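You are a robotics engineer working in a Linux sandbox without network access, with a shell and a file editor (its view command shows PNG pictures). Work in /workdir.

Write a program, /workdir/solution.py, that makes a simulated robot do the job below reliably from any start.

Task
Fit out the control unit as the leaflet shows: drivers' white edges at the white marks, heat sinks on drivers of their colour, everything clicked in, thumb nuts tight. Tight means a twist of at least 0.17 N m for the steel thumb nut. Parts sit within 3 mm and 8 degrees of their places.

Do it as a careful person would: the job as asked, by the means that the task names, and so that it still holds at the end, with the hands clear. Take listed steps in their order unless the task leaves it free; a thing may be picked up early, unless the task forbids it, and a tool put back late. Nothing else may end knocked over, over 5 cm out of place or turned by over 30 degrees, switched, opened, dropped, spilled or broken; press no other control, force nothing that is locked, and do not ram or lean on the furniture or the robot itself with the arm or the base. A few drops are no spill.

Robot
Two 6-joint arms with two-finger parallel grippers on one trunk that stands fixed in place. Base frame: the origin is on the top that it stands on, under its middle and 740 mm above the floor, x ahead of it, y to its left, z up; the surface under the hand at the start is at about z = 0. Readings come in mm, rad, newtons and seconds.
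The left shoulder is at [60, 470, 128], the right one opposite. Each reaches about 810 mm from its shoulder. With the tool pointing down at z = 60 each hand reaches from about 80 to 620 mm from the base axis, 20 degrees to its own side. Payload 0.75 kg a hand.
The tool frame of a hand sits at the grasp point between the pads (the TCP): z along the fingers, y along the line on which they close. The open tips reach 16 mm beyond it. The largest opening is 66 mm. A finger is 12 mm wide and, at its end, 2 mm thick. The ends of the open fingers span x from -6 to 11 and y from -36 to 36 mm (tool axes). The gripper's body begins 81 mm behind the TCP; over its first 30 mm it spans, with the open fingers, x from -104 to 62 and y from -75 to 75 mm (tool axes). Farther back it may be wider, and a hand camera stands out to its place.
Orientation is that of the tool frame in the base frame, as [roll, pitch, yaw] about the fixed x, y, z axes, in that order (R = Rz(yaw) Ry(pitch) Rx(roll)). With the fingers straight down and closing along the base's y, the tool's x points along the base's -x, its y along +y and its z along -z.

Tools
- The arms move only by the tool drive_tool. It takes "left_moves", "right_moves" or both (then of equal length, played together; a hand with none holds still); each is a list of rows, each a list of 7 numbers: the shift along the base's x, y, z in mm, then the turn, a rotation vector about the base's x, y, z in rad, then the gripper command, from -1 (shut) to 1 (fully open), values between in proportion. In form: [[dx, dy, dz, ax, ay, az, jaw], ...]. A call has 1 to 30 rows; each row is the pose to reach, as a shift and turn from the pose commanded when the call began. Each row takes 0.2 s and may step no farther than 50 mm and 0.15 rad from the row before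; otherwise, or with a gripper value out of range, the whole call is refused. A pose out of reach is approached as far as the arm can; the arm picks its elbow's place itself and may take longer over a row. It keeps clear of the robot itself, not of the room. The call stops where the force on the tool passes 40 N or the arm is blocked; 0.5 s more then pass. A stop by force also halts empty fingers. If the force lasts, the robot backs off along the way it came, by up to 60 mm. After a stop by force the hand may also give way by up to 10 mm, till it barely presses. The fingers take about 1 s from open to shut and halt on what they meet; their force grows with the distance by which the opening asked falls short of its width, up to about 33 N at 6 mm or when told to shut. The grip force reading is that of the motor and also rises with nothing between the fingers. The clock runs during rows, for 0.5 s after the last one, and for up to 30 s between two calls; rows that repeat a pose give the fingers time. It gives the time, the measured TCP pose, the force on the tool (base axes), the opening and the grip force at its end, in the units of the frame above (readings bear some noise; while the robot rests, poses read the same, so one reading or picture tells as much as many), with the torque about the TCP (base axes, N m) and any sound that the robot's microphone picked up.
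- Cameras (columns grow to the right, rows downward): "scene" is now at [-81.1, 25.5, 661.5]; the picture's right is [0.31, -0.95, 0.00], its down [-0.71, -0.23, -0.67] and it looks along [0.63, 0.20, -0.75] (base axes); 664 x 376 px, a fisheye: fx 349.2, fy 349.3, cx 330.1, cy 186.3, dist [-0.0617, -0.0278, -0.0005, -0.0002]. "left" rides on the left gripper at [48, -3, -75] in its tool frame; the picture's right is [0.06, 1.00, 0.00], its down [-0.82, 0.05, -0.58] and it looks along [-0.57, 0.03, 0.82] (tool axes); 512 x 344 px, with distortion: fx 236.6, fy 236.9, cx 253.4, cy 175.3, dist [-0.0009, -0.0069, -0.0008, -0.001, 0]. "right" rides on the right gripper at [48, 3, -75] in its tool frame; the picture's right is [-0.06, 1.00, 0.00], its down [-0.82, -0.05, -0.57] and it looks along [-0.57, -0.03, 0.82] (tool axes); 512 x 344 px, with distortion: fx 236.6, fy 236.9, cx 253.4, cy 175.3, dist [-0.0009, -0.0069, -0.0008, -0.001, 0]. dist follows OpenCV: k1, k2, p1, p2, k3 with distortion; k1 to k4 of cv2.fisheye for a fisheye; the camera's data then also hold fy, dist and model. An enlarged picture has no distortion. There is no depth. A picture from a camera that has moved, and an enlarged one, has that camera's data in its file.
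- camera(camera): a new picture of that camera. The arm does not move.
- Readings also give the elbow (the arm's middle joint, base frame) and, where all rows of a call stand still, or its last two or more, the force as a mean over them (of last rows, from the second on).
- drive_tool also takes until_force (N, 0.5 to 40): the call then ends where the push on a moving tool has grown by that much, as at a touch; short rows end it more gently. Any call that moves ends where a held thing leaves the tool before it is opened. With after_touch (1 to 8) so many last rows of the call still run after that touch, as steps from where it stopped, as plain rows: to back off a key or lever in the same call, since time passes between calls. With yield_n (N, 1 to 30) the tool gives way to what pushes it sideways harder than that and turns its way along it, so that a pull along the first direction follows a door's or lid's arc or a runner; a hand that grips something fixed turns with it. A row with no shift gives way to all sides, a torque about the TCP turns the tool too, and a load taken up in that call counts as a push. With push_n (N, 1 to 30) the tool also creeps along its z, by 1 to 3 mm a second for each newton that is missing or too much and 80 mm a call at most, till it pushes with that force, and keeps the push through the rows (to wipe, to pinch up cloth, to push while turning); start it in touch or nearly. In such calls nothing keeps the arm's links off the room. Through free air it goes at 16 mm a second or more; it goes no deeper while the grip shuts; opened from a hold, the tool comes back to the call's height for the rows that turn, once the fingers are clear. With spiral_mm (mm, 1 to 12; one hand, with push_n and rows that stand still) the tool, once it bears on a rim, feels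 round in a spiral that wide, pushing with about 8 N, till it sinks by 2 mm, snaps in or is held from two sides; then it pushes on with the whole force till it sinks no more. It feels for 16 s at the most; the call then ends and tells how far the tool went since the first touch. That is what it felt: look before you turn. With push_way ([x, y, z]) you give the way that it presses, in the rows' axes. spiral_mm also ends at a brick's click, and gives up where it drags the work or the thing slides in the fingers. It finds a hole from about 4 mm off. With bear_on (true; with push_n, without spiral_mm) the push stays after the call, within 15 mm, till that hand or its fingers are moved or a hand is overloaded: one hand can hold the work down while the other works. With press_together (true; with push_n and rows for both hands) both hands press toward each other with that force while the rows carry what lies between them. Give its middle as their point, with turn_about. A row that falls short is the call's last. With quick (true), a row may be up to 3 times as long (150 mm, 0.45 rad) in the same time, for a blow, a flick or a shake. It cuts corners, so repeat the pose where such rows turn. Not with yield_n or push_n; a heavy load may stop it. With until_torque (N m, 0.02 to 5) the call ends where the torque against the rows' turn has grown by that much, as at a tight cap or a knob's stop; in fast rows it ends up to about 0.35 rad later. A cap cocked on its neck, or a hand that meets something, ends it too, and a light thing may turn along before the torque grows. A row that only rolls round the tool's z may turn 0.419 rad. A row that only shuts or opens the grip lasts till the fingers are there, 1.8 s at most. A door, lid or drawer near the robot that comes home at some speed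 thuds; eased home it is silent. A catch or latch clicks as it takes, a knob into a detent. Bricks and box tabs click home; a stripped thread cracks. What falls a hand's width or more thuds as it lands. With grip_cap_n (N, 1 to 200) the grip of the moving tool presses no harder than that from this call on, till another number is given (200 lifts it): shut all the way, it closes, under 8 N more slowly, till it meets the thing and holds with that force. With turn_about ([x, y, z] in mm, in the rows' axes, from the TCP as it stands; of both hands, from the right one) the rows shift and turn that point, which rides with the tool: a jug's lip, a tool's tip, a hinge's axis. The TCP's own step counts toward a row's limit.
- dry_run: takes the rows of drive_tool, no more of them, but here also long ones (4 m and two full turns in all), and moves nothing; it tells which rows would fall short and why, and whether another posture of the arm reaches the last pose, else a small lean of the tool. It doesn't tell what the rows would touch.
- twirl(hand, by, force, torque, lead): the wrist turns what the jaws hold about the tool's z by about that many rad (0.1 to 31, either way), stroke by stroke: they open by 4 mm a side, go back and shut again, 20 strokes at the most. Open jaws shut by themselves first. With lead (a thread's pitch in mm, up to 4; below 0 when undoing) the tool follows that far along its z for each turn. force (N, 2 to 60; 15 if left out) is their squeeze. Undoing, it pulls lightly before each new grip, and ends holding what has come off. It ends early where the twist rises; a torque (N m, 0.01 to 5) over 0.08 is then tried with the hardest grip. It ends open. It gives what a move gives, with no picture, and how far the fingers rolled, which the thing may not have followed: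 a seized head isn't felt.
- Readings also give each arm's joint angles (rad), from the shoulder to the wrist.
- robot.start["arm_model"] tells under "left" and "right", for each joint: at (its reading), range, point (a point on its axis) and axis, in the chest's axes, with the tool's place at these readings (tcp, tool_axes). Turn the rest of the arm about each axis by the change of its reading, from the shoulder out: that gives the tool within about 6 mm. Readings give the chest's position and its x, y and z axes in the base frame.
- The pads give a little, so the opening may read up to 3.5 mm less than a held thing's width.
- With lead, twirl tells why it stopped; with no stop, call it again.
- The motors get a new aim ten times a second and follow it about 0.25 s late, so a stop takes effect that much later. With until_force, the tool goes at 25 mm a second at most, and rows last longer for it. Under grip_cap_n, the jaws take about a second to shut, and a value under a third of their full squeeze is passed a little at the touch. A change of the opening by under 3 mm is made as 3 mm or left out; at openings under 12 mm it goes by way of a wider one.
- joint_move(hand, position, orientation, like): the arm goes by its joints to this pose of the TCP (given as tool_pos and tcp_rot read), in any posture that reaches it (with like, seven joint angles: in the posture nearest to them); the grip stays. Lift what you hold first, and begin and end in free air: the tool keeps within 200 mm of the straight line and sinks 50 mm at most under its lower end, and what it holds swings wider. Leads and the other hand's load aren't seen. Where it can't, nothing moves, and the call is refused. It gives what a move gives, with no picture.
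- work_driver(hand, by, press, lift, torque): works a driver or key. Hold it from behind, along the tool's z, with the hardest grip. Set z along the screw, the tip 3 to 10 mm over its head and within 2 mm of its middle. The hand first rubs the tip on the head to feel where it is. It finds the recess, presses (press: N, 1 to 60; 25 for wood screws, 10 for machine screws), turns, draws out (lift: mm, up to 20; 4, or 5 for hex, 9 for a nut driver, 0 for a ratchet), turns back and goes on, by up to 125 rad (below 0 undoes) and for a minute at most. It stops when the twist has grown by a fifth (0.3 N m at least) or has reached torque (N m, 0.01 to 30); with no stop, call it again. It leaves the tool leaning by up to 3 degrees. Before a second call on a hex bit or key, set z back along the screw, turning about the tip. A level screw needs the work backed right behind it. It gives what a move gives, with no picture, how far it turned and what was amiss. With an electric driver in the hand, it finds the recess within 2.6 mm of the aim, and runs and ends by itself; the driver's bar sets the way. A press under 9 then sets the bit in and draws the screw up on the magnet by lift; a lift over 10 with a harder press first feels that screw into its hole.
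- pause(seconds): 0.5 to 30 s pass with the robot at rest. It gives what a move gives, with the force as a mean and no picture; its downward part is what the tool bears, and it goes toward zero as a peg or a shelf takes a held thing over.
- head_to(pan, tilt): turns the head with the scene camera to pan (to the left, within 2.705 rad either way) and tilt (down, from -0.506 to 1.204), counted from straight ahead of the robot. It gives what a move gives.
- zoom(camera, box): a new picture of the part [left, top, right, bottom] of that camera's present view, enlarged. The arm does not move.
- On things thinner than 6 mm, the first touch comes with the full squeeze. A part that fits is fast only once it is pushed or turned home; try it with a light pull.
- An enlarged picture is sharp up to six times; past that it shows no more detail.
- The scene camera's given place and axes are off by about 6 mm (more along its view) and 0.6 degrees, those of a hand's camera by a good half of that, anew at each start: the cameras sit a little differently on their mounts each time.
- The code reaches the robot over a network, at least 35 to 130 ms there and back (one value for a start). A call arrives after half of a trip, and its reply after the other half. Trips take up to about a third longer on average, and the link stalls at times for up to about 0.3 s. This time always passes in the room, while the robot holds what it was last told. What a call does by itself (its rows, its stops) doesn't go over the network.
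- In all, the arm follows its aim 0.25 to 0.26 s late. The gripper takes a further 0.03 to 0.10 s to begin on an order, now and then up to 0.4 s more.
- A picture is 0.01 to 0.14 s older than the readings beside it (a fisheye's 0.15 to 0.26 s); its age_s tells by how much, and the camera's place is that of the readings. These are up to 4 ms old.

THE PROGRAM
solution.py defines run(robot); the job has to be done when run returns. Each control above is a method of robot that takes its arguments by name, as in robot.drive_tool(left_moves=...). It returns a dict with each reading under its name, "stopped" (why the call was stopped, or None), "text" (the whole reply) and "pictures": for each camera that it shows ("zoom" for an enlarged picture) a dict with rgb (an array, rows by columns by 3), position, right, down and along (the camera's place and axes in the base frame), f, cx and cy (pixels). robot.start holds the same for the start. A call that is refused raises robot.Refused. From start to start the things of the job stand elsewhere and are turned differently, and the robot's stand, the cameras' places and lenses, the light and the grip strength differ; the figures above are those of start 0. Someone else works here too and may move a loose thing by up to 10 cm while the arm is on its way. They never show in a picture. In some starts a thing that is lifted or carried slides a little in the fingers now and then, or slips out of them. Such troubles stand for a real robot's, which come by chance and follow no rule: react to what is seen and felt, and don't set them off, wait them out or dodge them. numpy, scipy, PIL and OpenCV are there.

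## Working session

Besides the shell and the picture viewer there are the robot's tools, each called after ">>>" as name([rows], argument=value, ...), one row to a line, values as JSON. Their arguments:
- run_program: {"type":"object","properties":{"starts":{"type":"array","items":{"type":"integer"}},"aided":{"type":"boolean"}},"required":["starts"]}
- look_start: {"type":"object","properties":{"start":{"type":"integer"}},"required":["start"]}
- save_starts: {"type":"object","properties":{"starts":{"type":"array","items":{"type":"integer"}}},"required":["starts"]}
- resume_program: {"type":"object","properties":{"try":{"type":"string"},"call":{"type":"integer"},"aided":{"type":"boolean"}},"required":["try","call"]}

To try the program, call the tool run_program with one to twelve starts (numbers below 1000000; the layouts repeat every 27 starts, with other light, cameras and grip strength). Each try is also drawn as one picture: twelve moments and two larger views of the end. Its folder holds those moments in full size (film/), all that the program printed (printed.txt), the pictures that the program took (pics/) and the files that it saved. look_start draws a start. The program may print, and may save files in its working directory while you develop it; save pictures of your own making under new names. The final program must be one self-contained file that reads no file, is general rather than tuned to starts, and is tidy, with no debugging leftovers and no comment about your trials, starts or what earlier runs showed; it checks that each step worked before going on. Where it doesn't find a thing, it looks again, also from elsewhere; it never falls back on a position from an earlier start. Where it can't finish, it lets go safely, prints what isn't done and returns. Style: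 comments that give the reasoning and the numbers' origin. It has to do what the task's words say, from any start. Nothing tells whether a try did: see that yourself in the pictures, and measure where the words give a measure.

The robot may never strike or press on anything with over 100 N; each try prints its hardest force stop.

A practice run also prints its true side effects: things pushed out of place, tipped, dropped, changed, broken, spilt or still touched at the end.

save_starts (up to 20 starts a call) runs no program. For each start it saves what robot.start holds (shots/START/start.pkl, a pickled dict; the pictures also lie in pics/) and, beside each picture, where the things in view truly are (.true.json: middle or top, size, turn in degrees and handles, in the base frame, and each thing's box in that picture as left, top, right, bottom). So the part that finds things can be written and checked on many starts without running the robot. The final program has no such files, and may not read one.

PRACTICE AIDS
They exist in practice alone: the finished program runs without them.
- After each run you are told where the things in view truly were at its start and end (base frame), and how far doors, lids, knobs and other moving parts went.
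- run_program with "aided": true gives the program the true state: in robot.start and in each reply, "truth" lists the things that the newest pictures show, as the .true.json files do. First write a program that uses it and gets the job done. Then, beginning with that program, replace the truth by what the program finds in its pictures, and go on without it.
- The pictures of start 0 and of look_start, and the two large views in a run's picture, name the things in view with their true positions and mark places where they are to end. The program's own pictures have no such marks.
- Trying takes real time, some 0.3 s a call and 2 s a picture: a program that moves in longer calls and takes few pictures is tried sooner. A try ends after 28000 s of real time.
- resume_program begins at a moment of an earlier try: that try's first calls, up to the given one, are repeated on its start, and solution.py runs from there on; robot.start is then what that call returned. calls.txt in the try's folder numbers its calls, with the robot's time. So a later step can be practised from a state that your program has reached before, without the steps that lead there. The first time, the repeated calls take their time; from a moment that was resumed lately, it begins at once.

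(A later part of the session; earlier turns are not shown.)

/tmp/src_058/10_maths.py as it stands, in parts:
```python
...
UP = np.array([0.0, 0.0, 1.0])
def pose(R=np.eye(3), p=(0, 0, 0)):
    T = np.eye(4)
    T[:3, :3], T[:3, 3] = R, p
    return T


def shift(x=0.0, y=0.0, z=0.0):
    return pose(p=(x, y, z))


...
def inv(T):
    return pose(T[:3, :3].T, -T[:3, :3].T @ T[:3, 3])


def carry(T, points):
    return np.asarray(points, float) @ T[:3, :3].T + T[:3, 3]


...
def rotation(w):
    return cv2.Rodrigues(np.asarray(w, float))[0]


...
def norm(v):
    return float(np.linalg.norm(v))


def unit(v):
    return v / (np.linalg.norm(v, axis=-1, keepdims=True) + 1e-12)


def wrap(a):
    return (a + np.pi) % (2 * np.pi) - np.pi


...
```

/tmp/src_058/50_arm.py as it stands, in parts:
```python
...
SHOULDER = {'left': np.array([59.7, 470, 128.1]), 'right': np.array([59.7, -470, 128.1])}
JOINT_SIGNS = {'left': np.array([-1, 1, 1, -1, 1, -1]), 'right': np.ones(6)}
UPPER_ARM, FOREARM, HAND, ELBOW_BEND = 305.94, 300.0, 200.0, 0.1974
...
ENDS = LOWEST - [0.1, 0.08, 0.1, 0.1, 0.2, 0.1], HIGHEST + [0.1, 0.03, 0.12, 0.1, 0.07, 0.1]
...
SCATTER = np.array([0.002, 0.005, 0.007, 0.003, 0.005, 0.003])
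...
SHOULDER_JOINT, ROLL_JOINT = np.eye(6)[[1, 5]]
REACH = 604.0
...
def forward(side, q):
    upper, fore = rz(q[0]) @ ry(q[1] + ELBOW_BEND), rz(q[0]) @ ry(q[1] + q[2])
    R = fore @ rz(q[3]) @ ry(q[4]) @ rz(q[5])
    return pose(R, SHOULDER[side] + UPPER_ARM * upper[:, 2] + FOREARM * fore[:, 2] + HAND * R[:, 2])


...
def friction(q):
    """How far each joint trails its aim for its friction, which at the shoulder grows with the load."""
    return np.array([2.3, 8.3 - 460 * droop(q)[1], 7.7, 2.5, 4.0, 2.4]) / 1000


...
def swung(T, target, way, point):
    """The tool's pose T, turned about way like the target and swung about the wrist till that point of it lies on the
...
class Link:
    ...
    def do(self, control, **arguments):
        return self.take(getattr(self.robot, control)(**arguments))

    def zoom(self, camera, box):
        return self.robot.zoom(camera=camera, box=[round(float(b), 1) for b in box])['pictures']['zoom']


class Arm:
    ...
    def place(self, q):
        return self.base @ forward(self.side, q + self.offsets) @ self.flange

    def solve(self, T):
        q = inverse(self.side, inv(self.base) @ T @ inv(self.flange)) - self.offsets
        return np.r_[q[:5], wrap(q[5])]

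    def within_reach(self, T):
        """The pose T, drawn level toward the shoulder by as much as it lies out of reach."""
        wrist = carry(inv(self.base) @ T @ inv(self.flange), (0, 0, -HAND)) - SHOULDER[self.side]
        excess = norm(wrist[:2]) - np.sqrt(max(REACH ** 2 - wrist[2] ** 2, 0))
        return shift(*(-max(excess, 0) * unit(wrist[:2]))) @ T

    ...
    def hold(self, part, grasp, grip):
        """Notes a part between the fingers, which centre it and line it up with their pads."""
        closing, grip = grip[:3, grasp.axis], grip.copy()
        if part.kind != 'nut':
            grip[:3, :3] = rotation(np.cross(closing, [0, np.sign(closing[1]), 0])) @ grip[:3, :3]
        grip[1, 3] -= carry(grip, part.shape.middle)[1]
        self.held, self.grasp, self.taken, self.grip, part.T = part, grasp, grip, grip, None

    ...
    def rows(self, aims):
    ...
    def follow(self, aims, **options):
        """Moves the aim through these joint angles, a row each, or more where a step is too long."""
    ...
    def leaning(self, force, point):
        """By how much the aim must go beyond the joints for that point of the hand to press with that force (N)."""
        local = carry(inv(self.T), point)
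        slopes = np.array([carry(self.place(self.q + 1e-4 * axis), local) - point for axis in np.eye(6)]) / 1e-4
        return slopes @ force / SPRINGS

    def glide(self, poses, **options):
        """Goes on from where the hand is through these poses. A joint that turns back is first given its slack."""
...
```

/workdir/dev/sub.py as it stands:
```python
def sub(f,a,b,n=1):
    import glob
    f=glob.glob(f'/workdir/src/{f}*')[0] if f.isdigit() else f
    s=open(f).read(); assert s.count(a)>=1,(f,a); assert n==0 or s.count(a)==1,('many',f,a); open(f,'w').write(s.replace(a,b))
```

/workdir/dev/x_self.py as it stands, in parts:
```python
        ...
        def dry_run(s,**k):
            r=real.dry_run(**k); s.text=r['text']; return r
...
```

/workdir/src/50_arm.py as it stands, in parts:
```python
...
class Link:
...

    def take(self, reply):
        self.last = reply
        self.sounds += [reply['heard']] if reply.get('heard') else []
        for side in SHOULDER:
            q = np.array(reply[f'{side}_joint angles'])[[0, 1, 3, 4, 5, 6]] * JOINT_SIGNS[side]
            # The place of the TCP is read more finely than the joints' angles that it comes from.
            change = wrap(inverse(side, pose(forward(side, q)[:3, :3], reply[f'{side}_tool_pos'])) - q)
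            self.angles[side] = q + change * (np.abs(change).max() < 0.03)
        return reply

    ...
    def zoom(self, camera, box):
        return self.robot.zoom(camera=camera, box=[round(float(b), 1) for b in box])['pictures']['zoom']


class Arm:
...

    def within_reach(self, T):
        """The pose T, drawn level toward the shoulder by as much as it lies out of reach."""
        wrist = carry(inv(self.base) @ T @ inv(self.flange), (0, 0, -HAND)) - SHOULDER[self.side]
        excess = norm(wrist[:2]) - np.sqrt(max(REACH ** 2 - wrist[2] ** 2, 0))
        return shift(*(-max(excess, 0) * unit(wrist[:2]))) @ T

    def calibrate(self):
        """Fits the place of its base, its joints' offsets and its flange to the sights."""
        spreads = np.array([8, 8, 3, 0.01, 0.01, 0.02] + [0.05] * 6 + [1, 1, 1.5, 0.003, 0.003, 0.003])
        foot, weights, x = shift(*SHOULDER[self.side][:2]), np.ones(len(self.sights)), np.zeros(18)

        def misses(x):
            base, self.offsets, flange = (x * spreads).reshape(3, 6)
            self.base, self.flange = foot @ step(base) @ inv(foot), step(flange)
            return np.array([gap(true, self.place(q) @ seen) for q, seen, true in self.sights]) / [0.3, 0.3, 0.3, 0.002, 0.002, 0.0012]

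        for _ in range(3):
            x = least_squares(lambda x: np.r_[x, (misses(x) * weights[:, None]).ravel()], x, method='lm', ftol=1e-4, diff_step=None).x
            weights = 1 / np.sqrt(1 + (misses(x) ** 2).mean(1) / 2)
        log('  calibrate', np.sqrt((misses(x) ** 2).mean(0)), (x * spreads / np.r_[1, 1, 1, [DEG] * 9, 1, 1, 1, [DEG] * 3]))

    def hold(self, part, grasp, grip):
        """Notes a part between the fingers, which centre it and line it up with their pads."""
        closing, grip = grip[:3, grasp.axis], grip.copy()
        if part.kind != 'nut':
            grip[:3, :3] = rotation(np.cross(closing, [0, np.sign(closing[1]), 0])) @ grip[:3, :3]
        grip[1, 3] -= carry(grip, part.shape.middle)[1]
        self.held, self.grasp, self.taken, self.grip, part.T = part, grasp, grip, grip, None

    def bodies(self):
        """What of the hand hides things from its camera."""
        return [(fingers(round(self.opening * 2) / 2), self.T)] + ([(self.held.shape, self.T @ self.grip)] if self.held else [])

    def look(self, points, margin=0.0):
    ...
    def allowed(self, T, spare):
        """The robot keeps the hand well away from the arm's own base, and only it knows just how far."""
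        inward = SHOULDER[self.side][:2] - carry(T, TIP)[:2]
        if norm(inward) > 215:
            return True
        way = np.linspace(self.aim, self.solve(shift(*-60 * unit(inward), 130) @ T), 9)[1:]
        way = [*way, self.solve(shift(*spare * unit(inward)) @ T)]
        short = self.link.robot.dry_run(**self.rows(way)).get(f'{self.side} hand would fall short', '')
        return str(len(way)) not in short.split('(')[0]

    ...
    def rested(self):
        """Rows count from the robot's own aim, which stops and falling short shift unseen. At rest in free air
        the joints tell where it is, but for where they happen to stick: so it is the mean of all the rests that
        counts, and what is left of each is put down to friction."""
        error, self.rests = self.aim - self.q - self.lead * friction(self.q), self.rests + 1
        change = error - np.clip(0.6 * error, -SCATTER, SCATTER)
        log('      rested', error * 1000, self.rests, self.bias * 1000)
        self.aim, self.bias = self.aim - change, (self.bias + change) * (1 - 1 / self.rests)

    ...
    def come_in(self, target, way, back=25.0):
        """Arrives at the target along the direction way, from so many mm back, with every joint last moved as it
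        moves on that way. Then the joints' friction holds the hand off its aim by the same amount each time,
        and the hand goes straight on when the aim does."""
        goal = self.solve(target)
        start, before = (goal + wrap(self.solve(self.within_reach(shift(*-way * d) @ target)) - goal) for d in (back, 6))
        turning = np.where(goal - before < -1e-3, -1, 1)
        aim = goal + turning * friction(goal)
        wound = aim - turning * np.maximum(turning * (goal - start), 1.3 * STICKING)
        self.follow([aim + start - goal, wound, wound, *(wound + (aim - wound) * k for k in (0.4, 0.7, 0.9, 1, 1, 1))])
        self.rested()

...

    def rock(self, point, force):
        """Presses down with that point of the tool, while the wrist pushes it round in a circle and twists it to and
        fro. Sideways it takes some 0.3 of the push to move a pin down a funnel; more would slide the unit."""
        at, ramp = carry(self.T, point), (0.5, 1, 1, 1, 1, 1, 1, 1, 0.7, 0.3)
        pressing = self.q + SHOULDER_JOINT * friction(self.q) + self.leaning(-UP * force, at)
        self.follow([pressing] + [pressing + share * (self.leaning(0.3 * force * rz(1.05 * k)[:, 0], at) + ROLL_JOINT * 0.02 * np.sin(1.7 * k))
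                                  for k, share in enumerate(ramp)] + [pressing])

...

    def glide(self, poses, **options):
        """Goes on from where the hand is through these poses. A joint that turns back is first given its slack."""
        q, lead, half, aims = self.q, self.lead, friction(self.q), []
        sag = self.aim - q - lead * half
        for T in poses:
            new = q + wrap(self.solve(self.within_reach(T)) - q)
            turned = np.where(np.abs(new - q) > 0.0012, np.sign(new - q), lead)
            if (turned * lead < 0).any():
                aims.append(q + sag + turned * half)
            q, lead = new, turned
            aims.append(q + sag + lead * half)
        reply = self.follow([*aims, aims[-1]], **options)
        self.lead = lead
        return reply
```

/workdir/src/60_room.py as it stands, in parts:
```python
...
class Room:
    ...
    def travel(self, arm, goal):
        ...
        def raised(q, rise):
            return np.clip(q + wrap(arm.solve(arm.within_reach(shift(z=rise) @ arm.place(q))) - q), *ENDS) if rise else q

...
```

```bash
cd /workdir; cat src/90_job.py; sed -n 95,208p src/30_models.py; cat dev/x_all.py; cat build.sh dev/sub.py
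```

```text
# ------------------------------------------------------------------ the job

class Job(Worker):
    def plan(self, part):
        """A route to the part's seat, or else a detour that begins with its first entry, or None."""
        fittings = self.fittings(part)
        return self.route(part, self.takings(part, part.T), fittings) or self.detour(part, self.takings(part, part.T, np.inf), fittings)

    def fetch(self, part):
        """Takes the part up, and passes it on if it has to be turned."""
        plan = None if part.T is None else self.plan(part)
        if plan is None:
            if part.T is None or not self.inspect(part, carry(part.T, part.shape.middle)):
                self.search(part)
            plan = self.plan(part)
        for dearer in (4, 8, 20, 20):
            if plan is None:
                raise Trouble(f'no hand can take the {part.name} where it lies')
            log('PLAN', part.name, len(plan), plan[0].arm.side, plan[0].grasp.axis, plan[0].grasp.cost, plan[0].cost, plan[-1].arm.side, plan[-1].grasp.cost, plan[-1].cost)
            if self.approach(plan[0], part, dearer):
                break
            plan = self.plan(part)
        else:
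            raise Trouble(f'the {part.name} looks different from each side')
        self.take(plan[0], part)
        if len(plan) == 2:
            self.put_aside(plan[0].arm)
        elif plan[1] is not None:
            self.hand_over(plan[0].arm, plan[1], plan[2])

    def put_aside(self, arm):
        """Lays the held part down where it can be taken better."""
        part = arm.held
        held = Option(0, arm, arm.grasp._replace(T=inv(arm.grip)), arm.T @ arm.grip, arm.opening)
        detour = self.detour(part, [held], self.fittings(part))
        if detour is None:
            raise Trouble(f'there is no room to lay the {part.name} down')
        log('ASIDE', part.name, detour[1].T[:3, 3])
        self.lay_down(detour[1])

    def deliver(self, arm):
        """Fits the held part if the way it is held allows that."""
        part = arm.held
        fittings = [option for option in self.fittings(part) if option.arm is arm and option.grasp.number == arm.grasp.number
                    and self.still_fits(arm, inv(self.unit) @ option.T)]
        if not fittings:
            return self.put_aside(arm)
        seat = inv(self.unit) @ fittings[0].T
        self.line_up(arm, seat)
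        {'bridge': self.set_on_studs, 'nut': self.screw_on}.get(part.kind, self.click_in)(fittings[0], seat)

    def back_off(self):
        """After a mishap, takes both hands away from whatever they may be touching."""
        for arm in sorted(self.arms, key=lambda arm: arm.held is not None):
            arm.relax()
            if arm.T[2, 3] < 230:
                start = arm.T
                way = UP if arm.held else -start[:3, 2]
                arm.glide([shift(*way * d) @ start for d in (3, 8, 15, 30, 30)])
            arm.rested()

    def install(self, part):
        mishap = None
        for _ in range(10):
            try:
                if mishap:
                    self.back_off()
                    if isinstance(mishap, Lost) or (part.T is None and not part.seated and not self.holder(part)):
                        self.survey()
                    mishap = None
                if part.seated:
                    self.return_to(part)
                elif not self.holder(part):
                    self.fetch(part)
                if self.holder(part):
                    self.deliver(self.holder(part))
            except Trouble as trouble:
                log('TROUBLE', trouble)
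                mishap = trouble
            if part.fitted:
                return
        raise mishap or Trouble(f'the {part.name} cannot be brought to its place')

    def clear_hands(self):
        """Lays down whatever is still held, and draws both hands away from the work."""
        for _ in range(3):
            try:
                self.back_off()
                for arm in self.arms:
                    if arm.held:
                        self.put_aside(arm)
                    self.park(arm)
                return
            except Trouble as trouble:
                print(f'While clearing the hands: {trouble}')


def run(robot):
    job = Job(robot)
    try:
        job.set_up()
        for part in job.parts:
            job.install(part)
    except (Trouble, robot.Refused) as trouble:
        print(f'Giving up: {trouble}')
    if job.unit is not None:
        job.clear_hands()
    missing = [part.name for part in job.parts if not part.fitted]
    print('Not fitted: ' + ', '.join(missing) if missing else 'The control unit is fitted out.')


UNIT = Shape(unit_solids(), 1.5)
RACK_SEATS = [shift(x, 0, 11) for x in (-72, -24, 24, 72)]
DRIVER_RACK = rack(191, [(T[0, 3], 20, 24, 11, (-6.35, 6.35), 2) for T in RACK_SEATS])
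FUSE_RACK = rack(237, [(x, 9, 22, 12.5, (0,), 2.5) for x in (-99.5, -61, -22.5)] + [(17.5, 16, 28, 11.5, (-3.2, 3.2), 2.5)]
                 + [(x, 14, 25, 13.5, (0,), 8.5) for x in (61, 102.5)])
# The leaflet is an A3 board that leans back by 30 degrees; its origin is the middle of its foot. Its ends are found
# less surely than its foot, so it is taken to be 15 mm longer at each.
LEAFLET = Shape([Solid([(x, y, z) for y in (-225, 225) for x, z in ((0, 0), (150, 257), (200, 0))], 'white')], 6)
ARM_BASE = Shape([disc(0, 0, 220, (0, 22), 'case', 12), disc(0, 0, 150, (0, 190), 'case', 12), box((-220, 0), 130, (0, 90), 'case')], 8)
HEAD_POST = Shape([disc(5, 0, 110, (0, 12), 'steel', 12),
                   Solid([(x, y, z) for y in (-40, 40) for x, z in ((-40, 0), (45, 0), (-120, 400), (-40, 400))], 'case')], 8)
LYING = ry(np.pi / 2)


class Part:
    """A part of the job. seat is its place in the unit's frame; T is where it is, None while that is unknown."""

    def __init__(self, kind, colour, solids, seat, turns=2, lying=False):
        self.kind, self.colour, self.name = kind, colour, f'{colour} {kind}'
        self.shape, self.seat, self.lying = Shape(solids(colour), 1.0 if kind == 'bridge' else 0.5), seat, lying
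        self.paints = [colour] + ['brass'] * (kind == 'relay')     # on a rack as white as it is, its pins give it away
        self.turns = turns      # so many turns about its z leave it looking the same
        self.T = None
        self.seated = self.clicked = self.fitted = False        # it was left in its seat; it snapped; it was checked there
        self.hints, self.missed = [], []            # places where it may be, and where it was looked for in vain
        self.failures = collections.Counter()       # by arm and grasp
        # At this height above its seat it first meets something: with its pins, or on the studs or the lugs.
        self.rim = {'bridge': STUD_TOP - POST_TOP, 'nut': STUD_TOP - POST_TOP - BRIDGE_TOP, 'fan': 4.2}.get(kind, -self.shape.low[2])

    def misses(self, place):
        return sum(norm((place - missed)[:2]) < 20 for missed in self.missed)

    def twins(self, T):
        return [T @ pose(rz(2 * np.pi * k / self.turns)) for k in range(self.turns)]

    def turned_like(self, T, like):
        """The same thing as at T, described by the pose that is nearest to like."""
        M = T[:3, :3].T @ like[:3, :3]
        angle, period = np.arctan2(M[1, 0] - M[0, 1], M[0, 0] + M[1, 1]), 2 * np.pi / self.turns
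        return T @ pose(rz(angle if self.kind == 'nut' else period * round(angle / period)))

    def resting(self, R, spot):
        """Its pose when it is turned by R and rests on the level of that spot, with its middle over it."""
        middle = R @ self.shape.middle
        return pose(R, (spot[0] - middle[0], spot[1] - middle[1], spot[2] - (self.shape.corners @ R[2]).min()))

    def usual_poses(self, spot):
        yaws = np.arange(0, 360 / (1 if self.lying else self.turns), 6 if self.kind == 'bridge' else 15) * DEG
        return [self.resting(rz(yaw) @ (LYING if self.lying else np.eye(3)), spot) for yaw in yaws]

    def any_poses(self, spot):
        """Rotations some 25 degrees apart."""
        ups = [(0, 0), (np.pi, 0)] + [(lean * DEG, a) for lean, n in ((25, 6), (55, 10), (90, 12), (135, 8))
                                      for a in np.arange(0, 2 * np.pi / self.turns - 0.01, 2 * np.pi / n)]
        return [self.resting(rz(yaw) @ ry(lean) @ rz(a), spot) for lean, a in ups for yaw in np.arange(0, 360, 24) * DEG]


def spot_under(place, unit_pose):
    """The spot on the table, or on the unit's board, under a place."""
    on_unit = (np.abs(carry(inv(unit_pose), place)[:2]) < UNIT.high[:2]).all()
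    return np.array([place[0], place[1], PCB_TOP * on_unit])


def parts_in_order():
    """The leaflet's steps 2 to 9."""
    on_driver, on_bridge = SOCKET_TOP['driver'] + CHIP_TOP, POST_TOP + BRIDGE_TOP
    return [
        *(Part('driver', c, driver_solids, shift(x, BACK_ROW, SOCKET_TOP['driver']), 1) for c, x in DRIVER_X.items()),
        *(Part('sink', c, sink_solids, shift(x, BACK_ROW + CHIP_Y, on_driver)) for c, x in DRIVER_X.items()),
        *(Part('fuse', c, fuse_solids, shift(x, FRONT_ROW, SOCKET_TOP['fuse']), lying=True) for c, x in FUSE_X.items()),
        Part('relay', 'white', relay_solids, shift(RELAY_X, FRONT_ROW, SOCKET_TOP['relay']), lying=True),
        *(Part('block', c, block_solids, shift(x, FRONT_ROW, SOCKET_TOP['block']), lying=True) for c, x in BLOCK_X.items()),
        Part('bridge', 'orange', bridge_solids, shift(0, BACK_ROW, POST_TOP)),
        *(Part('nut', 'steel', nut_solids, shift(side * POST_X, BACK_ROW, on_bridge), 12) for side in SIDES),
        Part('fan', 'black', fan_solids, shift(0, BACK_ROW, on_bridge), 4)]


# ------------------------------------------------------------------ the hand, in its tool frame

TIP = np.array([3.3, 0.0, 16.0])        # the middle between the fingers' ends, which are 10 mm wide


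def finger_solids(opening):
    """Each finger is an A-frame. From its end, the inner face falls back by 0.10 mm a mm and the outer by 0.46."""
    solids = []
    for side in SIDES:
        def prism(*corners):
            return Solid([(x, side * (opening / 2 + y), z) for x, z in corners
                          for y in (0.103 * (16 - max(z, -34)), 1.8 + 0.455 * (16 - max(z, -34)))], 'finger')

        solids += [prism((3.3, 16), (8.3, 16), (17.9, -34), (8.2, -34), (2, -1.5)),
                   prism((3.3, 16), (-1.7, 16), (-20.1, -34), (-9.9, -34), (2, -1.5)),
                   prism((17.9, -34), (8.2, -34), (19, -58), (27, -60), (29, -52), (27, -46)),
                   prism((-20.1, -34), (-9.9, -34), (-18, -58), (-28, -58)), prism((-27, -56), (26, -56), (22, -70), (-22, -70))]
    return solids


@functools.cache
def fingers(opening):
    return Shape(finger_solids(opening), 0.7)


# Rail, camera, empty camera mount and wrist, each a little larger than it shows in pictures.
HAND_BODY = Shape([box((-28, 30), 152, (-112, -68), 'black'), box((25, 64), 40, (-115, -64), 'black'),
                   box((-105, -20), 56, (-140, -80), 'black'), box(70, 84, (-235, -112), 'black')], 8)


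@functools.cache
def hand_points(opening):
    """Points on the fingers, and on the rest of the hand."""
    on_fingers = fingers(2).edge_at[::5]
    return on_fingers + np.outer(np.sign(on_fingers[:, 1]), [0, opening / 2 - 1, 0]), HAND_BODY.edge_at
LIMIT[0]=450
def body(room):
    report=[]
    for k,part in enumerate(room.parts):
        if part.fitted or (part.kind=='sink' and not room.parts[k-4].fitted) or (k>14 and not room.parts[14].fitted): continue
        c=CALLS[0]; n=len(TROUBLES)
        try: room.install(part)
        except (Trouble,SystemError) as e:
            log('FAILED',part.name,e); LAST[0]=CALLS[0]; room.clear_hands()
        room.link.do('pause',seconds=.5); checkpoint(room,part.name); report.append(f"{k}:{CALLS[0]-c}{'!'*(len(TROUBLES)-n)}{'' if part.fitted else ' FAILED'}")
    room.clear_hands(); room.link.robot.camera(camera='scene'); print('\n'*3+' '*1500); print('REPORT',' '.join(report))
def run(robot): harness(robot,Job,body)
#!/bin/bash
# build.sh experiment.py [state.pkl]: src + harness + experiment -> solution.py
cd /workdir; cat src/[0-9]*.py dev/harness.py > solution.py
if [ -n "$2" ]; then echo "STATE='$(base64 -w0 $2)'" >> solution.py; else echo "STATE=None" >> solution.py; fi
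cat $1 >> solution.py; python3 -m py_compile solution.py && wc -l solution.py
def sub(f,a,b,n=1):
    import glob
    f=glob.glob(f'/workdir/src/{f}*')[0] if f.isdigit() else f
    s=open(f).read(); assert s.count(a)>=1,(f,a); assert n==0 or s.count(a)==1,('many',f,a); open(f,'w').write(s.replace(a,b))
```

```bash
cd /workdir; cat src/10_maths.py | grep -n -A4 "^def unit\|^def gap\|^def wrap"; cat dev/common.py | head -40; cat dev/harness.py; ls /workdir | head -50; cat lg.sh
```

```text
64:def gap(A, B):
65-    """Shift and rotation vector from pose A to pose B, in A's axes: A @ step(gap(A, B)) is B."""
66-    D = inv(A) @ B
67-    return np.r_[D[:3, 3], rotvec(D)]
68-
--
74:def unit(v):
75-    return v / (np.linalg.norm(v, axis=-1, keepdims=True) + 1e-12)
76-
77-
78:def wrap(a):
79-    return (a + np.pi) % (2 * np.pi) - np.pi
80-
81-
82-def yaw_of(T):
import pickle,glob,sys,time,json
for _f in sorted(glob.glob('/workdir/src/[0-9]*.py')): exec(compile(open(_f).read(),_f,'exec'))
def log(*a): print(*[np.round(x,2) if isinstance(x,(float,np.floating)) else x for x in a])
np.set_printoptions(precision=3,suppress=True,linewidth=170)
def camT(d): 
    R=np.array([d['right'],d['down'],d['along']]).T
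    U,_,V=np.linalg.svd(R); return pose(U@V,d['position'])
def draw(view,bodies,up=2,gain=1.3,others=()):
    im=cv2.resize(np.clip(view.rgb*gain,0,255).astype('u1')[:,:,::-1],None,fx=up,fy=up,interpolation=cv2.INTER_CUBIC)
    im=np.ascontiguousarray(im)
    for i,(sh,T) in enumerate(bodies):
        o=Outline(view,sh,T,[b for j,b in enumerate(bodies) if j!=i]+list(others),most=3000)
        if not len(o.points): continue
        at,off,st=o.match(view,T,2.5)
        for p,f,s,c in zip(at,off,st,o.crease):
            col=(0,255,0) if abs(f)<1 and s>0.3 else ((255,0,255) if not c else (255,200,0))
            cv2.circle(im,tuple(np.round((p+.5)*up-.5).astype(int).tolist()),1 if up>=2 else 0,col,-1)
    return im
def grid(ims,n,name='/workdir/m.png'):
    H=max(i.shape[0] for i in ims); W=max(i.shape[1] for i in ims)
    ims=[cv2.copyMakeBorder(i,0,H-i.shape[0],0,W-i.shape[1],0) for i in ims]
    while len(ims)%n: ims.append(np.zeros_like(ims[0]))
    cv2.imwrite(name,np.vstack([np.hstack(ims[i:i+n]) for i in range(0,len(ims),n)]))
def label(im,t):
    cv2.putText(im,t,(3,13),0,0.45,(0,0,0),3); cv2.putText(im,t,(3,13),0,0.45,(0,255,255),1); return im
def refine_dims(build,P,free,views,Ts,others=None,rounds=4,reach=(6,4,3,2.5),sig=2.0,verbose=True):
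    """joint least squares over named dimensions and the views' poses"""
    P=dict(P); P0=dict(P); Ts=list(Ts)
    for rd in range(rounds):
        sh=build(P); rows=[]; nf=len(free); n=nf+6*len(views)
        dsh=[]
        for k in free:
            Q=dict(P); Q[k]+=0.01; dsh.append([ (a.points-b.points)/0.01 for a,b in zip(build(Q,True),sh.solids)])
        A=[];b=[];w=[]
        for i,(v,T) in enumerate(zip(views,Ts)):
            oth=others[i] if others else ()
            o=Outline(v,sh,T,oth,3000,blind=oth)
            if len(o.points)<10: continue
            at,off,st=o.match(v,T,reach[min(rd,len(reach)-1)])
            J=pixel_slopes(v,T,o.points,o.across); M=np.zeros((len(at),n)); M[:,nf+6*i:nf+6*i+6]=J

# ======== dev harness
import pickle, base64, time, traceback, zlib
np.set_printoptions(precision=2,suppress=True,linewidth=200)
LAST=[0]; LIMIT=[300]; CALLS=[0]; MOVES=[]; VIEWS=[]; ROOM=[None]
TROUBLES=[]
def log(*a):
    if a[0]=='TROUBLE': TROUBLES.append(a)
    print(f'[{CALLS[0]}]',*[np.round(x,2) if isinstance(x,(float,np.floating)) else x for x in a],flush=True)
class Counting:
    def __init__(s,r): s._r=r; s.start=r.start; s.Refused=r.Refused
    def __getattr__(s,n):
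        f=getattr(s._r,n)
        def g(**k):
            CALLS[0]+=1; r=f(**k)
            if r.get('stopped'): log('STOPPED',n,r['stopped'][:130])
            t=r.get('text','') if n!='dry_run' else ''
            if CALLS[0]-LAST[0]>LIMIT[0]: raise SystemError('dev limit')
            if r.get('heard'): log('HEARD',r['heard'])
            if 'short' in t: log('TEXT',[l[-110:] for l in t.split('\n') if 'short' in l])
            if r.get('truth'): TRUTH.update({t['name']:t for t in r['truth']})
            return r
        return g
TRUTH={}
_follow=Arm.follow
def follow(self,aims,**o):
    r=_follow(self,aims,**o); MOVES.append((CALLS[0],self.side,self.aim.copy(),self.q.copy(),self.lead.copy(),self.reading('force'),self.offsets)); return r
Arm.follow=follow
_look=Arm.look
def look(self,*a,**k):
    v=_look(self,*a,**k); v.call=CALLS[0]
    VIEWS.append(dict(call=CALLS[0],side=self.side,T=v.T,tool=self.T,opening=self.opening,tint=self.tint,held=self.held and ROOM[0].parts.index(self.held),grip=self.grip,unit=ROOM[0].unit,f=v.f,c=v.centre)); return v
Arm.look=look
SH={'fuse':FUSE_RACK,'driver':DRIVER_RACK}
def state(room):
    d={k:v for k,v in room.__dict__.items() if k not in('link','arms','parts','racks','fixed')}
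    d['racks']={k:room.racks[v] for k,v in SH.items() if v in room.racks}
    d['parts']=[{k:v for k,v in p.__dict__.items() if k!='shape'} for p in room.parts]
    d['arms']=[dict({k:v for k,v in a.__dict__.items() if k not in('link','lens','held','grasp')},held=a.held and room.parts.index(a.held),
                    grasp=getattr(a,'grasp',None) and tuple(a.grasp),lens={k:v for k,v in a.lens.items() if k!='rgb'}) for a in room.arms]
    d['call']=CALLS[0]; return d
def checkpoint(room,name=''):
    for t in TRUTH.values():
        if name and name.split()[0] in t['name']+' white black orange'*(t['name'] in('relay','square fan','fan bridge')) and name.split()[-1] in t['name']: log('TRUE',t['name'],carry(inv(room.unit),t['centre']),'yaw',round(wrap(t['yaw']*DEG-yaw_of(room.unit))/DEG),'tilt',t['tilt'])
    LAST[0]=CALLS[0]; pickle.dump(state(room),open(f'state_{CALLS[0]}.pkl','wb')); log('CHECKPOINT',name)
def truly(room,side,word):
    r=room.link.robot.camera(camera=side)
    for t in r.get('truth',[]):
        if (word in t['name'] and t['centre'][2]>30) or t['name']=='control unit': log('TRUE',t['name'],t['centre'],t['yaw'],'tilt',t['tilt'],t.get('foot_top_z'))
def restore(cls,robot,d):
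    room=cls.__new__(cls); room.link=Link(robot); room.parts=parts_in_order(); LAST[0]=CALLS[0]=d['call']
    room.fixed=[(ARM_BASE, shift(*place[:2])) for place in SHOULDER.values()] + [(HEAD_POST, EYE)]
    room.__dict__.update({k:v for k,v in d.items() if k not in('arms','parts','racks','call')}); room.racks={SH[k]:v for k,v in d['racks'].items()}
    for p,e in zip(room.parts,d['parts']): p.__dict__.update({k:v for k,v in e.items() if k not in("seat","rim")}); p.seated=p.seated or p.fitted; p.T=None if p.seated else p.T
    room.arms=[]
    for e in d['arms']:
        a=Arm.__new__(Arm); a.rests=0; a.bias=np.zeros(6); a.__dict__.update(e); a.link=room.link; a.lens=dict(e['lens'],rgb=np.zeros((344,512,3),'u1')); a.held=None if e['held'] is None else room.parts[e['held']]
        if e.get('grasp'): a.grasp=Grasp(*e['grasp'])
        room.arms.append(a)
    return room
def harness(robot,cls,body):
    robot=Counting(robot); t0=time.time()
    try:
        if STATE: room=ROOM[0]=restore(cls,robot,pickle.loads(base64.b64decode(STATE)))
        else:
            room=ROOM[0]=cls(robot); room.set_up(); room.link.do('pause',seconds=.5); checkpoint(room,'set up')
        body(room)
    except Exception: print("EXC",[l.strip() for l in traceback.format_exc().split("\n") if l.startswith("  File") or (l and l[0]!=" ")][-7:])
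    pickle.dump(dict(moves=MOVES,views=VIEWS),open('dev.pkl','wb')); log('END real',time.time()-t0,'cpu',time.process_time(),'sim',room.link.last['t'])
__pycache__
build.sh
dev
lg.sh
m.png
m2.png
pics
runs
seq.sh
shots
show_truth.py
solution.py
src
start0
#!/bin/bash
# lg.sh run from to [regex]
awk -v a=$2 -v b=$3 '{n=substr($1,2)+0; if ($1 !~ /^\[/ || (n>=a && n<=b)) print}' runs/$1*/printed.txt | grep -E "${4:-.}" | grep -vE "rested|travel|settle|would fall short" | sed -E 's/ +/ /g; s/\[ /[/g; s/ \]/]/g' | cut -c1-${W:-170}
```

```bash
cd /workdir; D=$(ls -d */058_start10 | head -1 | xargs dirname); echo $D; for s in 10 11 12 13 14 15 16 17 18 19 28 35; do echo -n "$s: "; grep -h "held nut" $D/058_start$s/printed.txt | awk '{for(i=1;i<=NF;i++) if($i=="nut") printf "%.2f ", $(i+1)}'; echo; done; grep -h "TROUBLE" $D/058_start19/printed.txt | cut -c1-140
```

```text
runs
10: 0.62 0.70 0.73 0.49 0.57 0.66 0.63 
11: 0.64 0.58 0.63 0.62 0.52 0.57 0.36 0.40 0.38 0.39 0.72 0.66 0.62 0.61 0.60 
12: 0.70 0.67 0.66 0.62 0.63 0.61 0.52 0.60 
13: 0.61 0.51 0.54 0.56 0.58 0.57 0.66 0.69 0.71 0.72 0.70 0.71 
14: 0.64 0.56 0.50 0.60 0.58 0.64 0.66 0.67 
15: 0.65 0.63 0.61 0.62 0.63 0.61 0.59 0.68 0.67 
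16: 0.62 0.69 0.60 0.59 0.65 0.63 0.62 
17: 0.60 0.45 0.66 0.63 0.64 0.67 0.67 0.65 
18: 0.59 0.61 0.61 0.57 0.62 0.61 
19: 0.69 0.71 0.62 0.62 0.60 
28: 0.33 0.14 0.63 0.62 0.63 0.60 0.66 
35: 0.65 0.69 0.64 0.60 0.65 0.71 0.72 
[173] TROUBLE the red driver has not clicked in
[586] TROUBLE the red fuse has not clicked in
[663] TROUBLE the red fuse has not clicked in
[691] TROUBLE the fingers shut to 0.0 mm on the red fuse
[1058] TROUBLE the white relay has not clicked in
```

```bash
cd /workdir; W=150 ./lg.sh 058_start19 555 740 '^\[' | grep -vE "trim|before|miss|unit |press|rack" | head -70
```

```text
[556] seated red fuse 0.16 284 [-0.38 0.15 -0.31 0.18 1.14 2.48]
[566] STOPPED drive_tool stopped in row 3 (left hand): the force on the tool passed its limit at 40 N (the readings are from after the stop); the comm
[571] seated red fuse 0.09 291 [-0.47 0.02 -0.18 -0.09 1.11 1.34]
[581] STOPPED drive_tool stopped in row 2 (left hand): the force on the tool passed its limit at 40 N (the readings are from after the stop); the comm
[586] seated red fuse 0.14 278 [-0.51 0.37 -0.74 -0.16 1.61 1.38]
[586] TROUBLE the red fuse has not clicked in
[589] PLAN red fuse 3 right 0 0.0 0.1 right 0.0 0.1
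[596] see red fuse 24 0.71 1.19 [267.92 -122.32 42.15] moved [-25.64 -1.04 -12.54] tilt 21.81
[596] PLAN red fuse 3 right 1 22.88 28.37 left 2.88 6.38
[601] see red fuse 24 0.66 1.44 [268.62 -122.08 41.54] moved [0.7 0.25 -0.61] tilt 15.71
[601] see red fuse 300 0.72 1.43 [268.13 -122.16 42.01] moved [0.2 0.16 -0.14] tilt 20.41
[604] see red fuse 1 0.7 1.24 [268.51 -122.16 41.94] moved [0.38 0. -0.07] tilt 20.31
[613] at part [-1.52 -0.44 1.16 -0.65 -0.06 0.8] [-0.5, -7.8, 3.9]
[614] shut 17.5 31.1 [-1.41 -0.22 1.21 -0.65 -0.06 0.8]
[616] held red fuse 0.71 355 [0.88 0.28 0.16 0.57 -2.31 -0.64] opening 17.5
[619] held red fuse 0.7 351 [1.51 0.14 -0.77 -0.15 -3.32 -0.41] opening 17.5
[624] giver 0.68 499 [1.48 -0.97 -0.72 -0.03 0.22 0.23]
[624] given 0.53 206 [-0.21 0.31 -0.24 -0.98 0.73 0.38]
[627] giver 0.6 375 [0.07 -0.51 0.39 0.16 0.11 -0.25]
[627] given 0.5 198 [-0.48 0.36 -0.31 -0.16 0.54 0.56]
[629] at part [-0.29 1.1 0.29 -0.23 -0.88 0.22] [-5.9, 6.0, 1.5]
[630] shut 4.1 31.5 [-0.47 0.11 1.37 -0. -0.95 0.]
[634] held red fuse 0.74 166 [-1.11 0.04 0.66 0.43 -0.45 -0.32] opening 3.8
[640] held red fuse 0.68 148 [-1.23 -0.46 0.76 -1.1 -0.58 0.67] opening 3.8
[646] held red fuse 0.64 156 [-1. -0.13 0.28 0.59 -0.08 0.13] opening 3.8
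[647] height [-0.21 -0.19 6.93 -0.33 -0.04 0.12] [-3.7, 8.2, 3.1]
[648] height [-0.34 -0.22 6.24 -0.27 -0.05 0.13] [-1.8, 6.3, 4.5]
[649] height [-0.59 2.15 4.77 0.23 0.29 0.2] [1.9, -1.7, 9.4]
[651] height [-0.75 4.7 4.5 0.91 0.23 0.32] [-0.6, 3.1, 9.5]
[652] height [-1.18 6.96 4.24 1.53 0.53 0.37] [5.1, -13.7, 17.5]
[653] height [-2.2 10.28 3.8 2.36 0.72 0.27] [2.0, -2.6, 12.0]
[654] height [-1.73 14.44 3.16 3.16 0.75 -0.15] [0.6, 3.9, 13.2]
[655] height [-2.34 18.06 2.72 3.98 0.57 -0.66] [-1.1, 5.6, 11.3]
[656] height [-1.7 22.27 1.9 4.81 0.49 -1.17] [2.6, -5.0, 16.8]
[659] sounds []
[663] seated red fuse 0.51 300 [-0.22 1.9 9.31 -1.84 -0.65 2.45]
[663] TROUBLE the red fuse has not clicked in
[666] PLAN red fuse 3 right 0 0.0 0.19 right 0.0 0.09
[674] see red fuse 24 0.16 0.32 [287.21 -95.27 45.42] moved [4.82 5.48 -18.89] tilt 6.54
[674] see red fuse 300 0.56 1.39 [282.9 -103.36 60.66] moved [0.51 -2.61 -3.65] tilt 2.3
[674] see red fuse 1 0.0 1.29 [284.19 -108.95 73.21] moved [1.8 -8.2 8.9] tilt 11.33
[678] see red fuse 1 0.58 1.27 [284.54 -107.96 67.86] moved [1.64 -4.6 7.2] tilt 3.14
[678] see red fuse 24 0.11 0.29 [278.59 -100.97 48.41] moved [-4.31 2.39 -12.24] tilt 5.29
[678] see red fuse 300 0.6 1.21 [284.56 -108.02 67.77] moved [1.66 -4.67 7.11] tilt 5.51
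[680] see red fuse 1 0.56 1.27 [283.34 -105.67 68.17] moved [-1.2 2.29 0.31] tilt 2.72
[680] see red fuse 24 0.08 0.14 [288. -102.11 43.77] moved [3.46 5.85 -24.08] tilt 8.18
[680] see red fuse 300 0.54 1.26 [283.88 -106.95 66.96] moved [-0.66 1.01 -0.89] tilt 35.71
[682] see red fuse 1 0.57 1.26 [283.44 -106.48 69.09] moved [0.11 -0.81 0.92] tilt 3.04
[682] see red fuse 24 0.08 0.19 [278.97 -103.06 47.18] moved [-4.37 2.61 -20.99] tilt 6.53
[682] see red fuse 300 0.57 1.19 [284.33 -108.49 68.93] moved [0.99 -2.82 0.76] tilt 6.81
[688] at part [-0.91 0.84 0.89 0.51 0.72 0.14] [-1.2, -2.4, 1.0]
[689] shut 0.0 23.9 [-1.09 0.98 1. 0.45 0.64 0.19]
[691] TROUBLE the fingers shut to 0.0 mm on the red fuse
[694] PLAN red fuse 3 right 0 0.0 0.37 right 0.0 0.09
[699] see red fuse 24 0.18 0.17 [281.28 -110.92 48.96] moved [-2.16 -4.44 -20.13] tilt 18.09
[699] see red fuse 300 0.57 1.36 [284.76 -106.6 54.77] moved [1.31 -0.12 -14.32] tilt 20.39
[699] see red fuse 1 0.62 1.36 [282.64 -100.62 68.62] moved [-0.8 5.86 -0.47] tilt 5.18
[703] see red fuse 1 0.6 1.43 [282.66 -100.43 64.11] moved [0.02 0.19 -4.5] tilt 5.76
[703] see red fuse 24 0.15 0.13 [286.44 -103.82 44.55] moved [3.8 -3.2 -24.07] tilt 5.3
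[703] see red fuse 300 0.56 1.43 [282.66 -100.56 63.45] moved [0.01 0.06 -5.17] tilt 7.5
[705] at part [0.75 0.24 -0.2 0.41 -0.6 0.15] [0.7, 0.9, 3.4]
[706] shut 3.8 30.9 [0.82 -0.6 0.37 0.47 -0.52 0.2]
[708] held red fuse 0.55 145 [-0.15 -0.25 0.52 0.54 2. -0.03] opening 3.8
[708] held again 0.63 124 [1.06 0.07 -4.51 -0.43 3.84 -2.29]
[714] held red fuse 0.47 140 [0.16 -0.22 -0.17 0.38 1.67 -0.45] opening 3.8
[714] held again 0.61 115 [1.8 0.98 -3.65 3.86 -0.35 0.63]
[719] held red fuse 0.6 125 [-0.46 0.04 0.13 0.83 1.63 -0.28] opening 3.8
[720] height [-0.16 -0.31 6.58 -0.13 0.71 0.18] [-2.8, -4.9, 8.3]
[721] height [0.01 -0.22 6.18 -0.05 0.62 0.18] [-4.4, -7.2, 6.5]
[722] height [0.98 1.63 3.81 0.23 0.19 -0.14] [2.2, 0.7, 11.8]
```

```bash
cd /workdir; cat > /tmp/e1.py <<'EOF'
exec(open('dev/sub.py').read())
# ---- 50_arm
sub('50', """    def take(self, reply):
        self.last = reply
        self.sounds += [reply['heard']] if reply.get('heard') else []
        for side""", """    def listen(self, reply):
        self.sounds += [reply['heard']] if reply.get('heard') else []
        return reply

    def take(self, reply):
        self.last = self.listen(reply)
        for side""")
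sub('50', """        return self.robot.zoom(camera=camera, box=[round(float(b), 1) for b in box])['pictures']['zoom']
""", """        return self.listen(self.robot.zoom(camera=camera, box=[round(float(b), 1) for b in box]))['pictures']['zoom']
""")
sub('50', """        short = self.link.robot.dry_run(**self.rows(way)).get(f'{self.side} hand would fall short', '')""",
"""        short = self.link.listen(self.link.robot.dry_run(**self.rows(way))).get(f'{self.side} hand would fall short', '')""")
sub('50', '''    def within_reach(self, T):
        """The pose T, drawn level toward the shoulder by as much as it lies out of reach."""
        wrist = carry(inv(self.base) @ T @ inv(self.flange), (0, 0, -HAND)) - SHOULDER[self.side]
        excess = norm(wrist[:2]) - np.sqrt(max(REACH ** 2 - wrist[2] ** 2, 0))
''', '''    def within_reach(self, T, spare=8.0):
        """The pose T, drawn level toward the shoulder till it lies within reach with so many mm to spare."""
        wrist = carry(inv(self.base) @ T @ inv(self.flange), (0, 0, -HAND)) - SHOULDER[self.side]
        excess = norm(wrist[:2]) - np.sqrt(max((REACH - spare) ** 2 - wrist[2] ** 2, 0))
''')
sub('50', '''    def calibrate(self):
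        """Fits the place''', '''    def drawn_off(self, T, way, distance):
        """The pose T, moved along way. At full stretch a small error of the aim flips the elbow over, so once the
        fingers are 9 mm away, a stretched arm also draws in."""
        return self.within_reach(shift(*way * distance) @ T, np.clip((distance - 9) / 3, 0, 12))

    def calibrate(self):
        """Fits the place''')
sub('50', '''    def hold(self, part, grasp, grip):
        """Notes a part between the fingers, which centre it and line it up with their pads."""
        closing, grip = grip[:3, grasp.axis], grip.copy()
        if part.kind != 'nut':
            grip[:3, :3] = rotation(np.cross(closing, [0, np.sign(closing[1]), 0])) @ grip[:3, :3]
        grip[1, 3] -= carry(grip, part.shape.middle)[1]
        self.held, self.grasp, self.taken, self.grip, part.T = part, grasp, grip, grip, None
''', '''    def hold(self, part, grasp, grip):
        self.held, self.grasp, part.T = part, grasp, None
        self.taken = self.grip = self.centred(grip)

    def centred(self, grip):
        """The fingers centre what they hold, and line it up with their pads."""
        closing, middle = grip[:3, self.grasp.axis], self.held.shape.middle
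        R = grip[:3, :3]
        if self.held.kind != 'nut':
            R = rotation(np.cross(closing, [0, np.sign(closing[1]), 0])) @ R
        return pose(R, carry(grip, middle) * [1, 0, 1] - R @ middle)
''')
sub('50', '''        error, self.rests = self.aim - self.q - self.lead * friction(self.q), self.rests + 1
        change = error - np.clip(0.6 * error, -SCATTER, SCATTER)
''', '''        error = self.aim - self.q - self.lead * friction(self.q)
        change = error - np.clip(0.6 * error, -SCATTER, SCATTER)
        self.rests = 1 + self.rests * (np.abs(change).max() < 0.035)        # more than that is not friction
''')
sub('50', '''        start, before = (goal + wrap(self.solve(self.within_reach(shift(*-way * d) @ target)) - goal) for d in (back, 6))''',
'''        start, before = (goal + wrap(self.solve(self.drawn_off(target, -way, d)) - goal) for d in (back, 6))''')
sub('50', '''    def rock(self, point, force):
        """Presses down with that point of the tool, while the wrist pushes it round in a circle and twists it to and
        fro. Sideways it takes some 0.3 of the push to move a pin down a funnel; more would slide the unit."""
        at, ramp = carry(self.T, point), (0.5, 1, 1, 1, 1, 1, 1, 1, 0.7, 0.3)
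        pressing = self.q + SHOULDER_JOINT * friction(self.q) + self.leaning(-UP * force, at)
''', '''    def bearing(self, point, force, place):
        """The aim with which a point of the tool presses down with that force. The soft wrist would creep aside from
        one push to the next, so it is drawn back to within 1.5 mm of the place where the pushes began."""
        at = carry(self.T, point)
        astray = (place - at) * [1, 1, 0]
        back = swung(self.T, shift(*unit(astray) * max(norm(astray) - 1.5, 0)) @ self.T, -UP, point)
        return self.q + wrap(self.solve(back) - self.q) + SHOULDER_JOINT * friction(self.q) + self.leaning(-UP * force, at)

    def rock(self, point, force, place):
        """Presses down with that point of the tool, while the wrist pushes it round in a circle and twists it to and
        fro. Sideways it takes some 0.3 of the push to move a pin down a funnel; more would slide the unit."""
        at, pressing, ramp = carry(self.T, point), self.bearing(point, force, place), (0.5, 1, 1, 1, 1, 1, 1, 1, 0.7, 0.3)
''')
sub('50', '''            new = q + wrap(self.solve(self.within_reach(T)) - q)''', '''            new = q + wrap(self.solve(self.within_reach(T, 0)) - q)''')
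sub('50', '''        reply = self.follow([*aims, aims[-1]], **options)
        self.lead = lead
        return reply''', '''        self.follow([*aims, aims[-1]])
        self.lead = lead

    def withdraw(self, way, distance):
        self.glide([self.drawn_off(self.T, way, d) for d in (2, 5, 9, 15, 25, distance, distance)])

    def unfold(self):
        """Rows can't bring back an elbow that has flipped over, but a move by the joints can."""
        if self.q[2] < ENDS[0][2]:
            q = self.solve(self.within_reach(shift(z=60) @ self.T, 60))
            T = forward(self.side, q)
            self.link.do('joint_move', hand=self.side, position=T[:3, 3].tolist(),
                         orientation=Rotation.from_matrix(T[:3, :3]).as_euler('xyz').tolist(),
                         like=np.insert(q * JOINT_SIGNS[self.side], 2, 0).tolist())
            self.aim, self.lead, self.rests, self.bias = self.q, np.zeros(6), 0, np.zeros(6)''')
sub('50', "    def glide(self, poses, **options):", "    def glide(self, poses):")
# ---- 60_room
sub('60', "arm.solve(arm.within_reach(shift(z=rise) @ arm.place(q)))", "arm.solve(arm.drawn_off(arm.place(q), UP, rise))")
# ---- 30_models
sub('30', """        self.failures = collections.Counter()       # by arm and grasp
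""", """        self.failures = collections.Counter()       # by arm and grasp
        self.refusals = self.doubts = self.detours = 0      # how often it did not go in, looked askew and was laid down
        self.heard = 0                              # how many sounds there had been when it was last set in
""")
EOF
python3 /tmp/e1.py; grep -n "glide(" src/*.py; grep -n "within_reach" src/*.py
```

```text
src/50_arm.py:313:        self.glide([shift(*way * d) @ start for d in np.linspace(0, advance, int(advance / 4) + 2)[1:]])
src/50_arm.py:369:    def glide(self, poses):
src/50_arm.py:384:        self.glide([self.drawn_off(self.T, way, d) for d in (2, 5, 9, 15, 25, distance, distance)])
src/70_skills.py:249:        arm.glide([shift(z=z) @ start for z in (2, 5, 9, 15, 25)])
src/70_skills.py:275:        arm.glide([shift(*way * d) @ start for d in (2, 5, 9, 15, 25, 40, 40)])
src/70_skills.py:293:            arm.glide([shift(z=-d * max(lowest() - spare, 0)) @ start for d in (0.5, 1)])
src/70_skills.py:331:        taker.glide([pulled_back(taker.T, d) for d in (5, 15, 30)])
src/90_job.py:60:                arm.glide([shift(*way * d) @ start for d in (3, 8, 15, 30, 30)])
src/50_arm.py:157:    def within_reach(self, T, spare=8.0):
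src/50_arm.py:166:        return self.within_reach(shift(*way * distance) @ T, np.clip((distance - 9) / 3, 0, 12))
src/50_arm.py:374:            new = q + wrap(self.solve(self.within_reach(T, 0)) - q)
src/50_arm.py:389:            q = self.solve(self.within_reach(shift(z=60) @ self.T, 60))
src/70_skills.py:227:        self.travel(arm, arm.solve(arm.within_reach(pulled_back(part.T @ grasp.T, 45))))
src/70_skills.py:288:        self.travel(arm, arm.solve(arm.within_reach(target(30))))
src/70_skills.py:347:        self.travel(arm, arm.solve(arm.within_reach(target(part.rim + 33))))
src/70_skills.py:487:        self.travel(arm, arm.solve(arm.within_reach(shift(z=30) @ target)))
```

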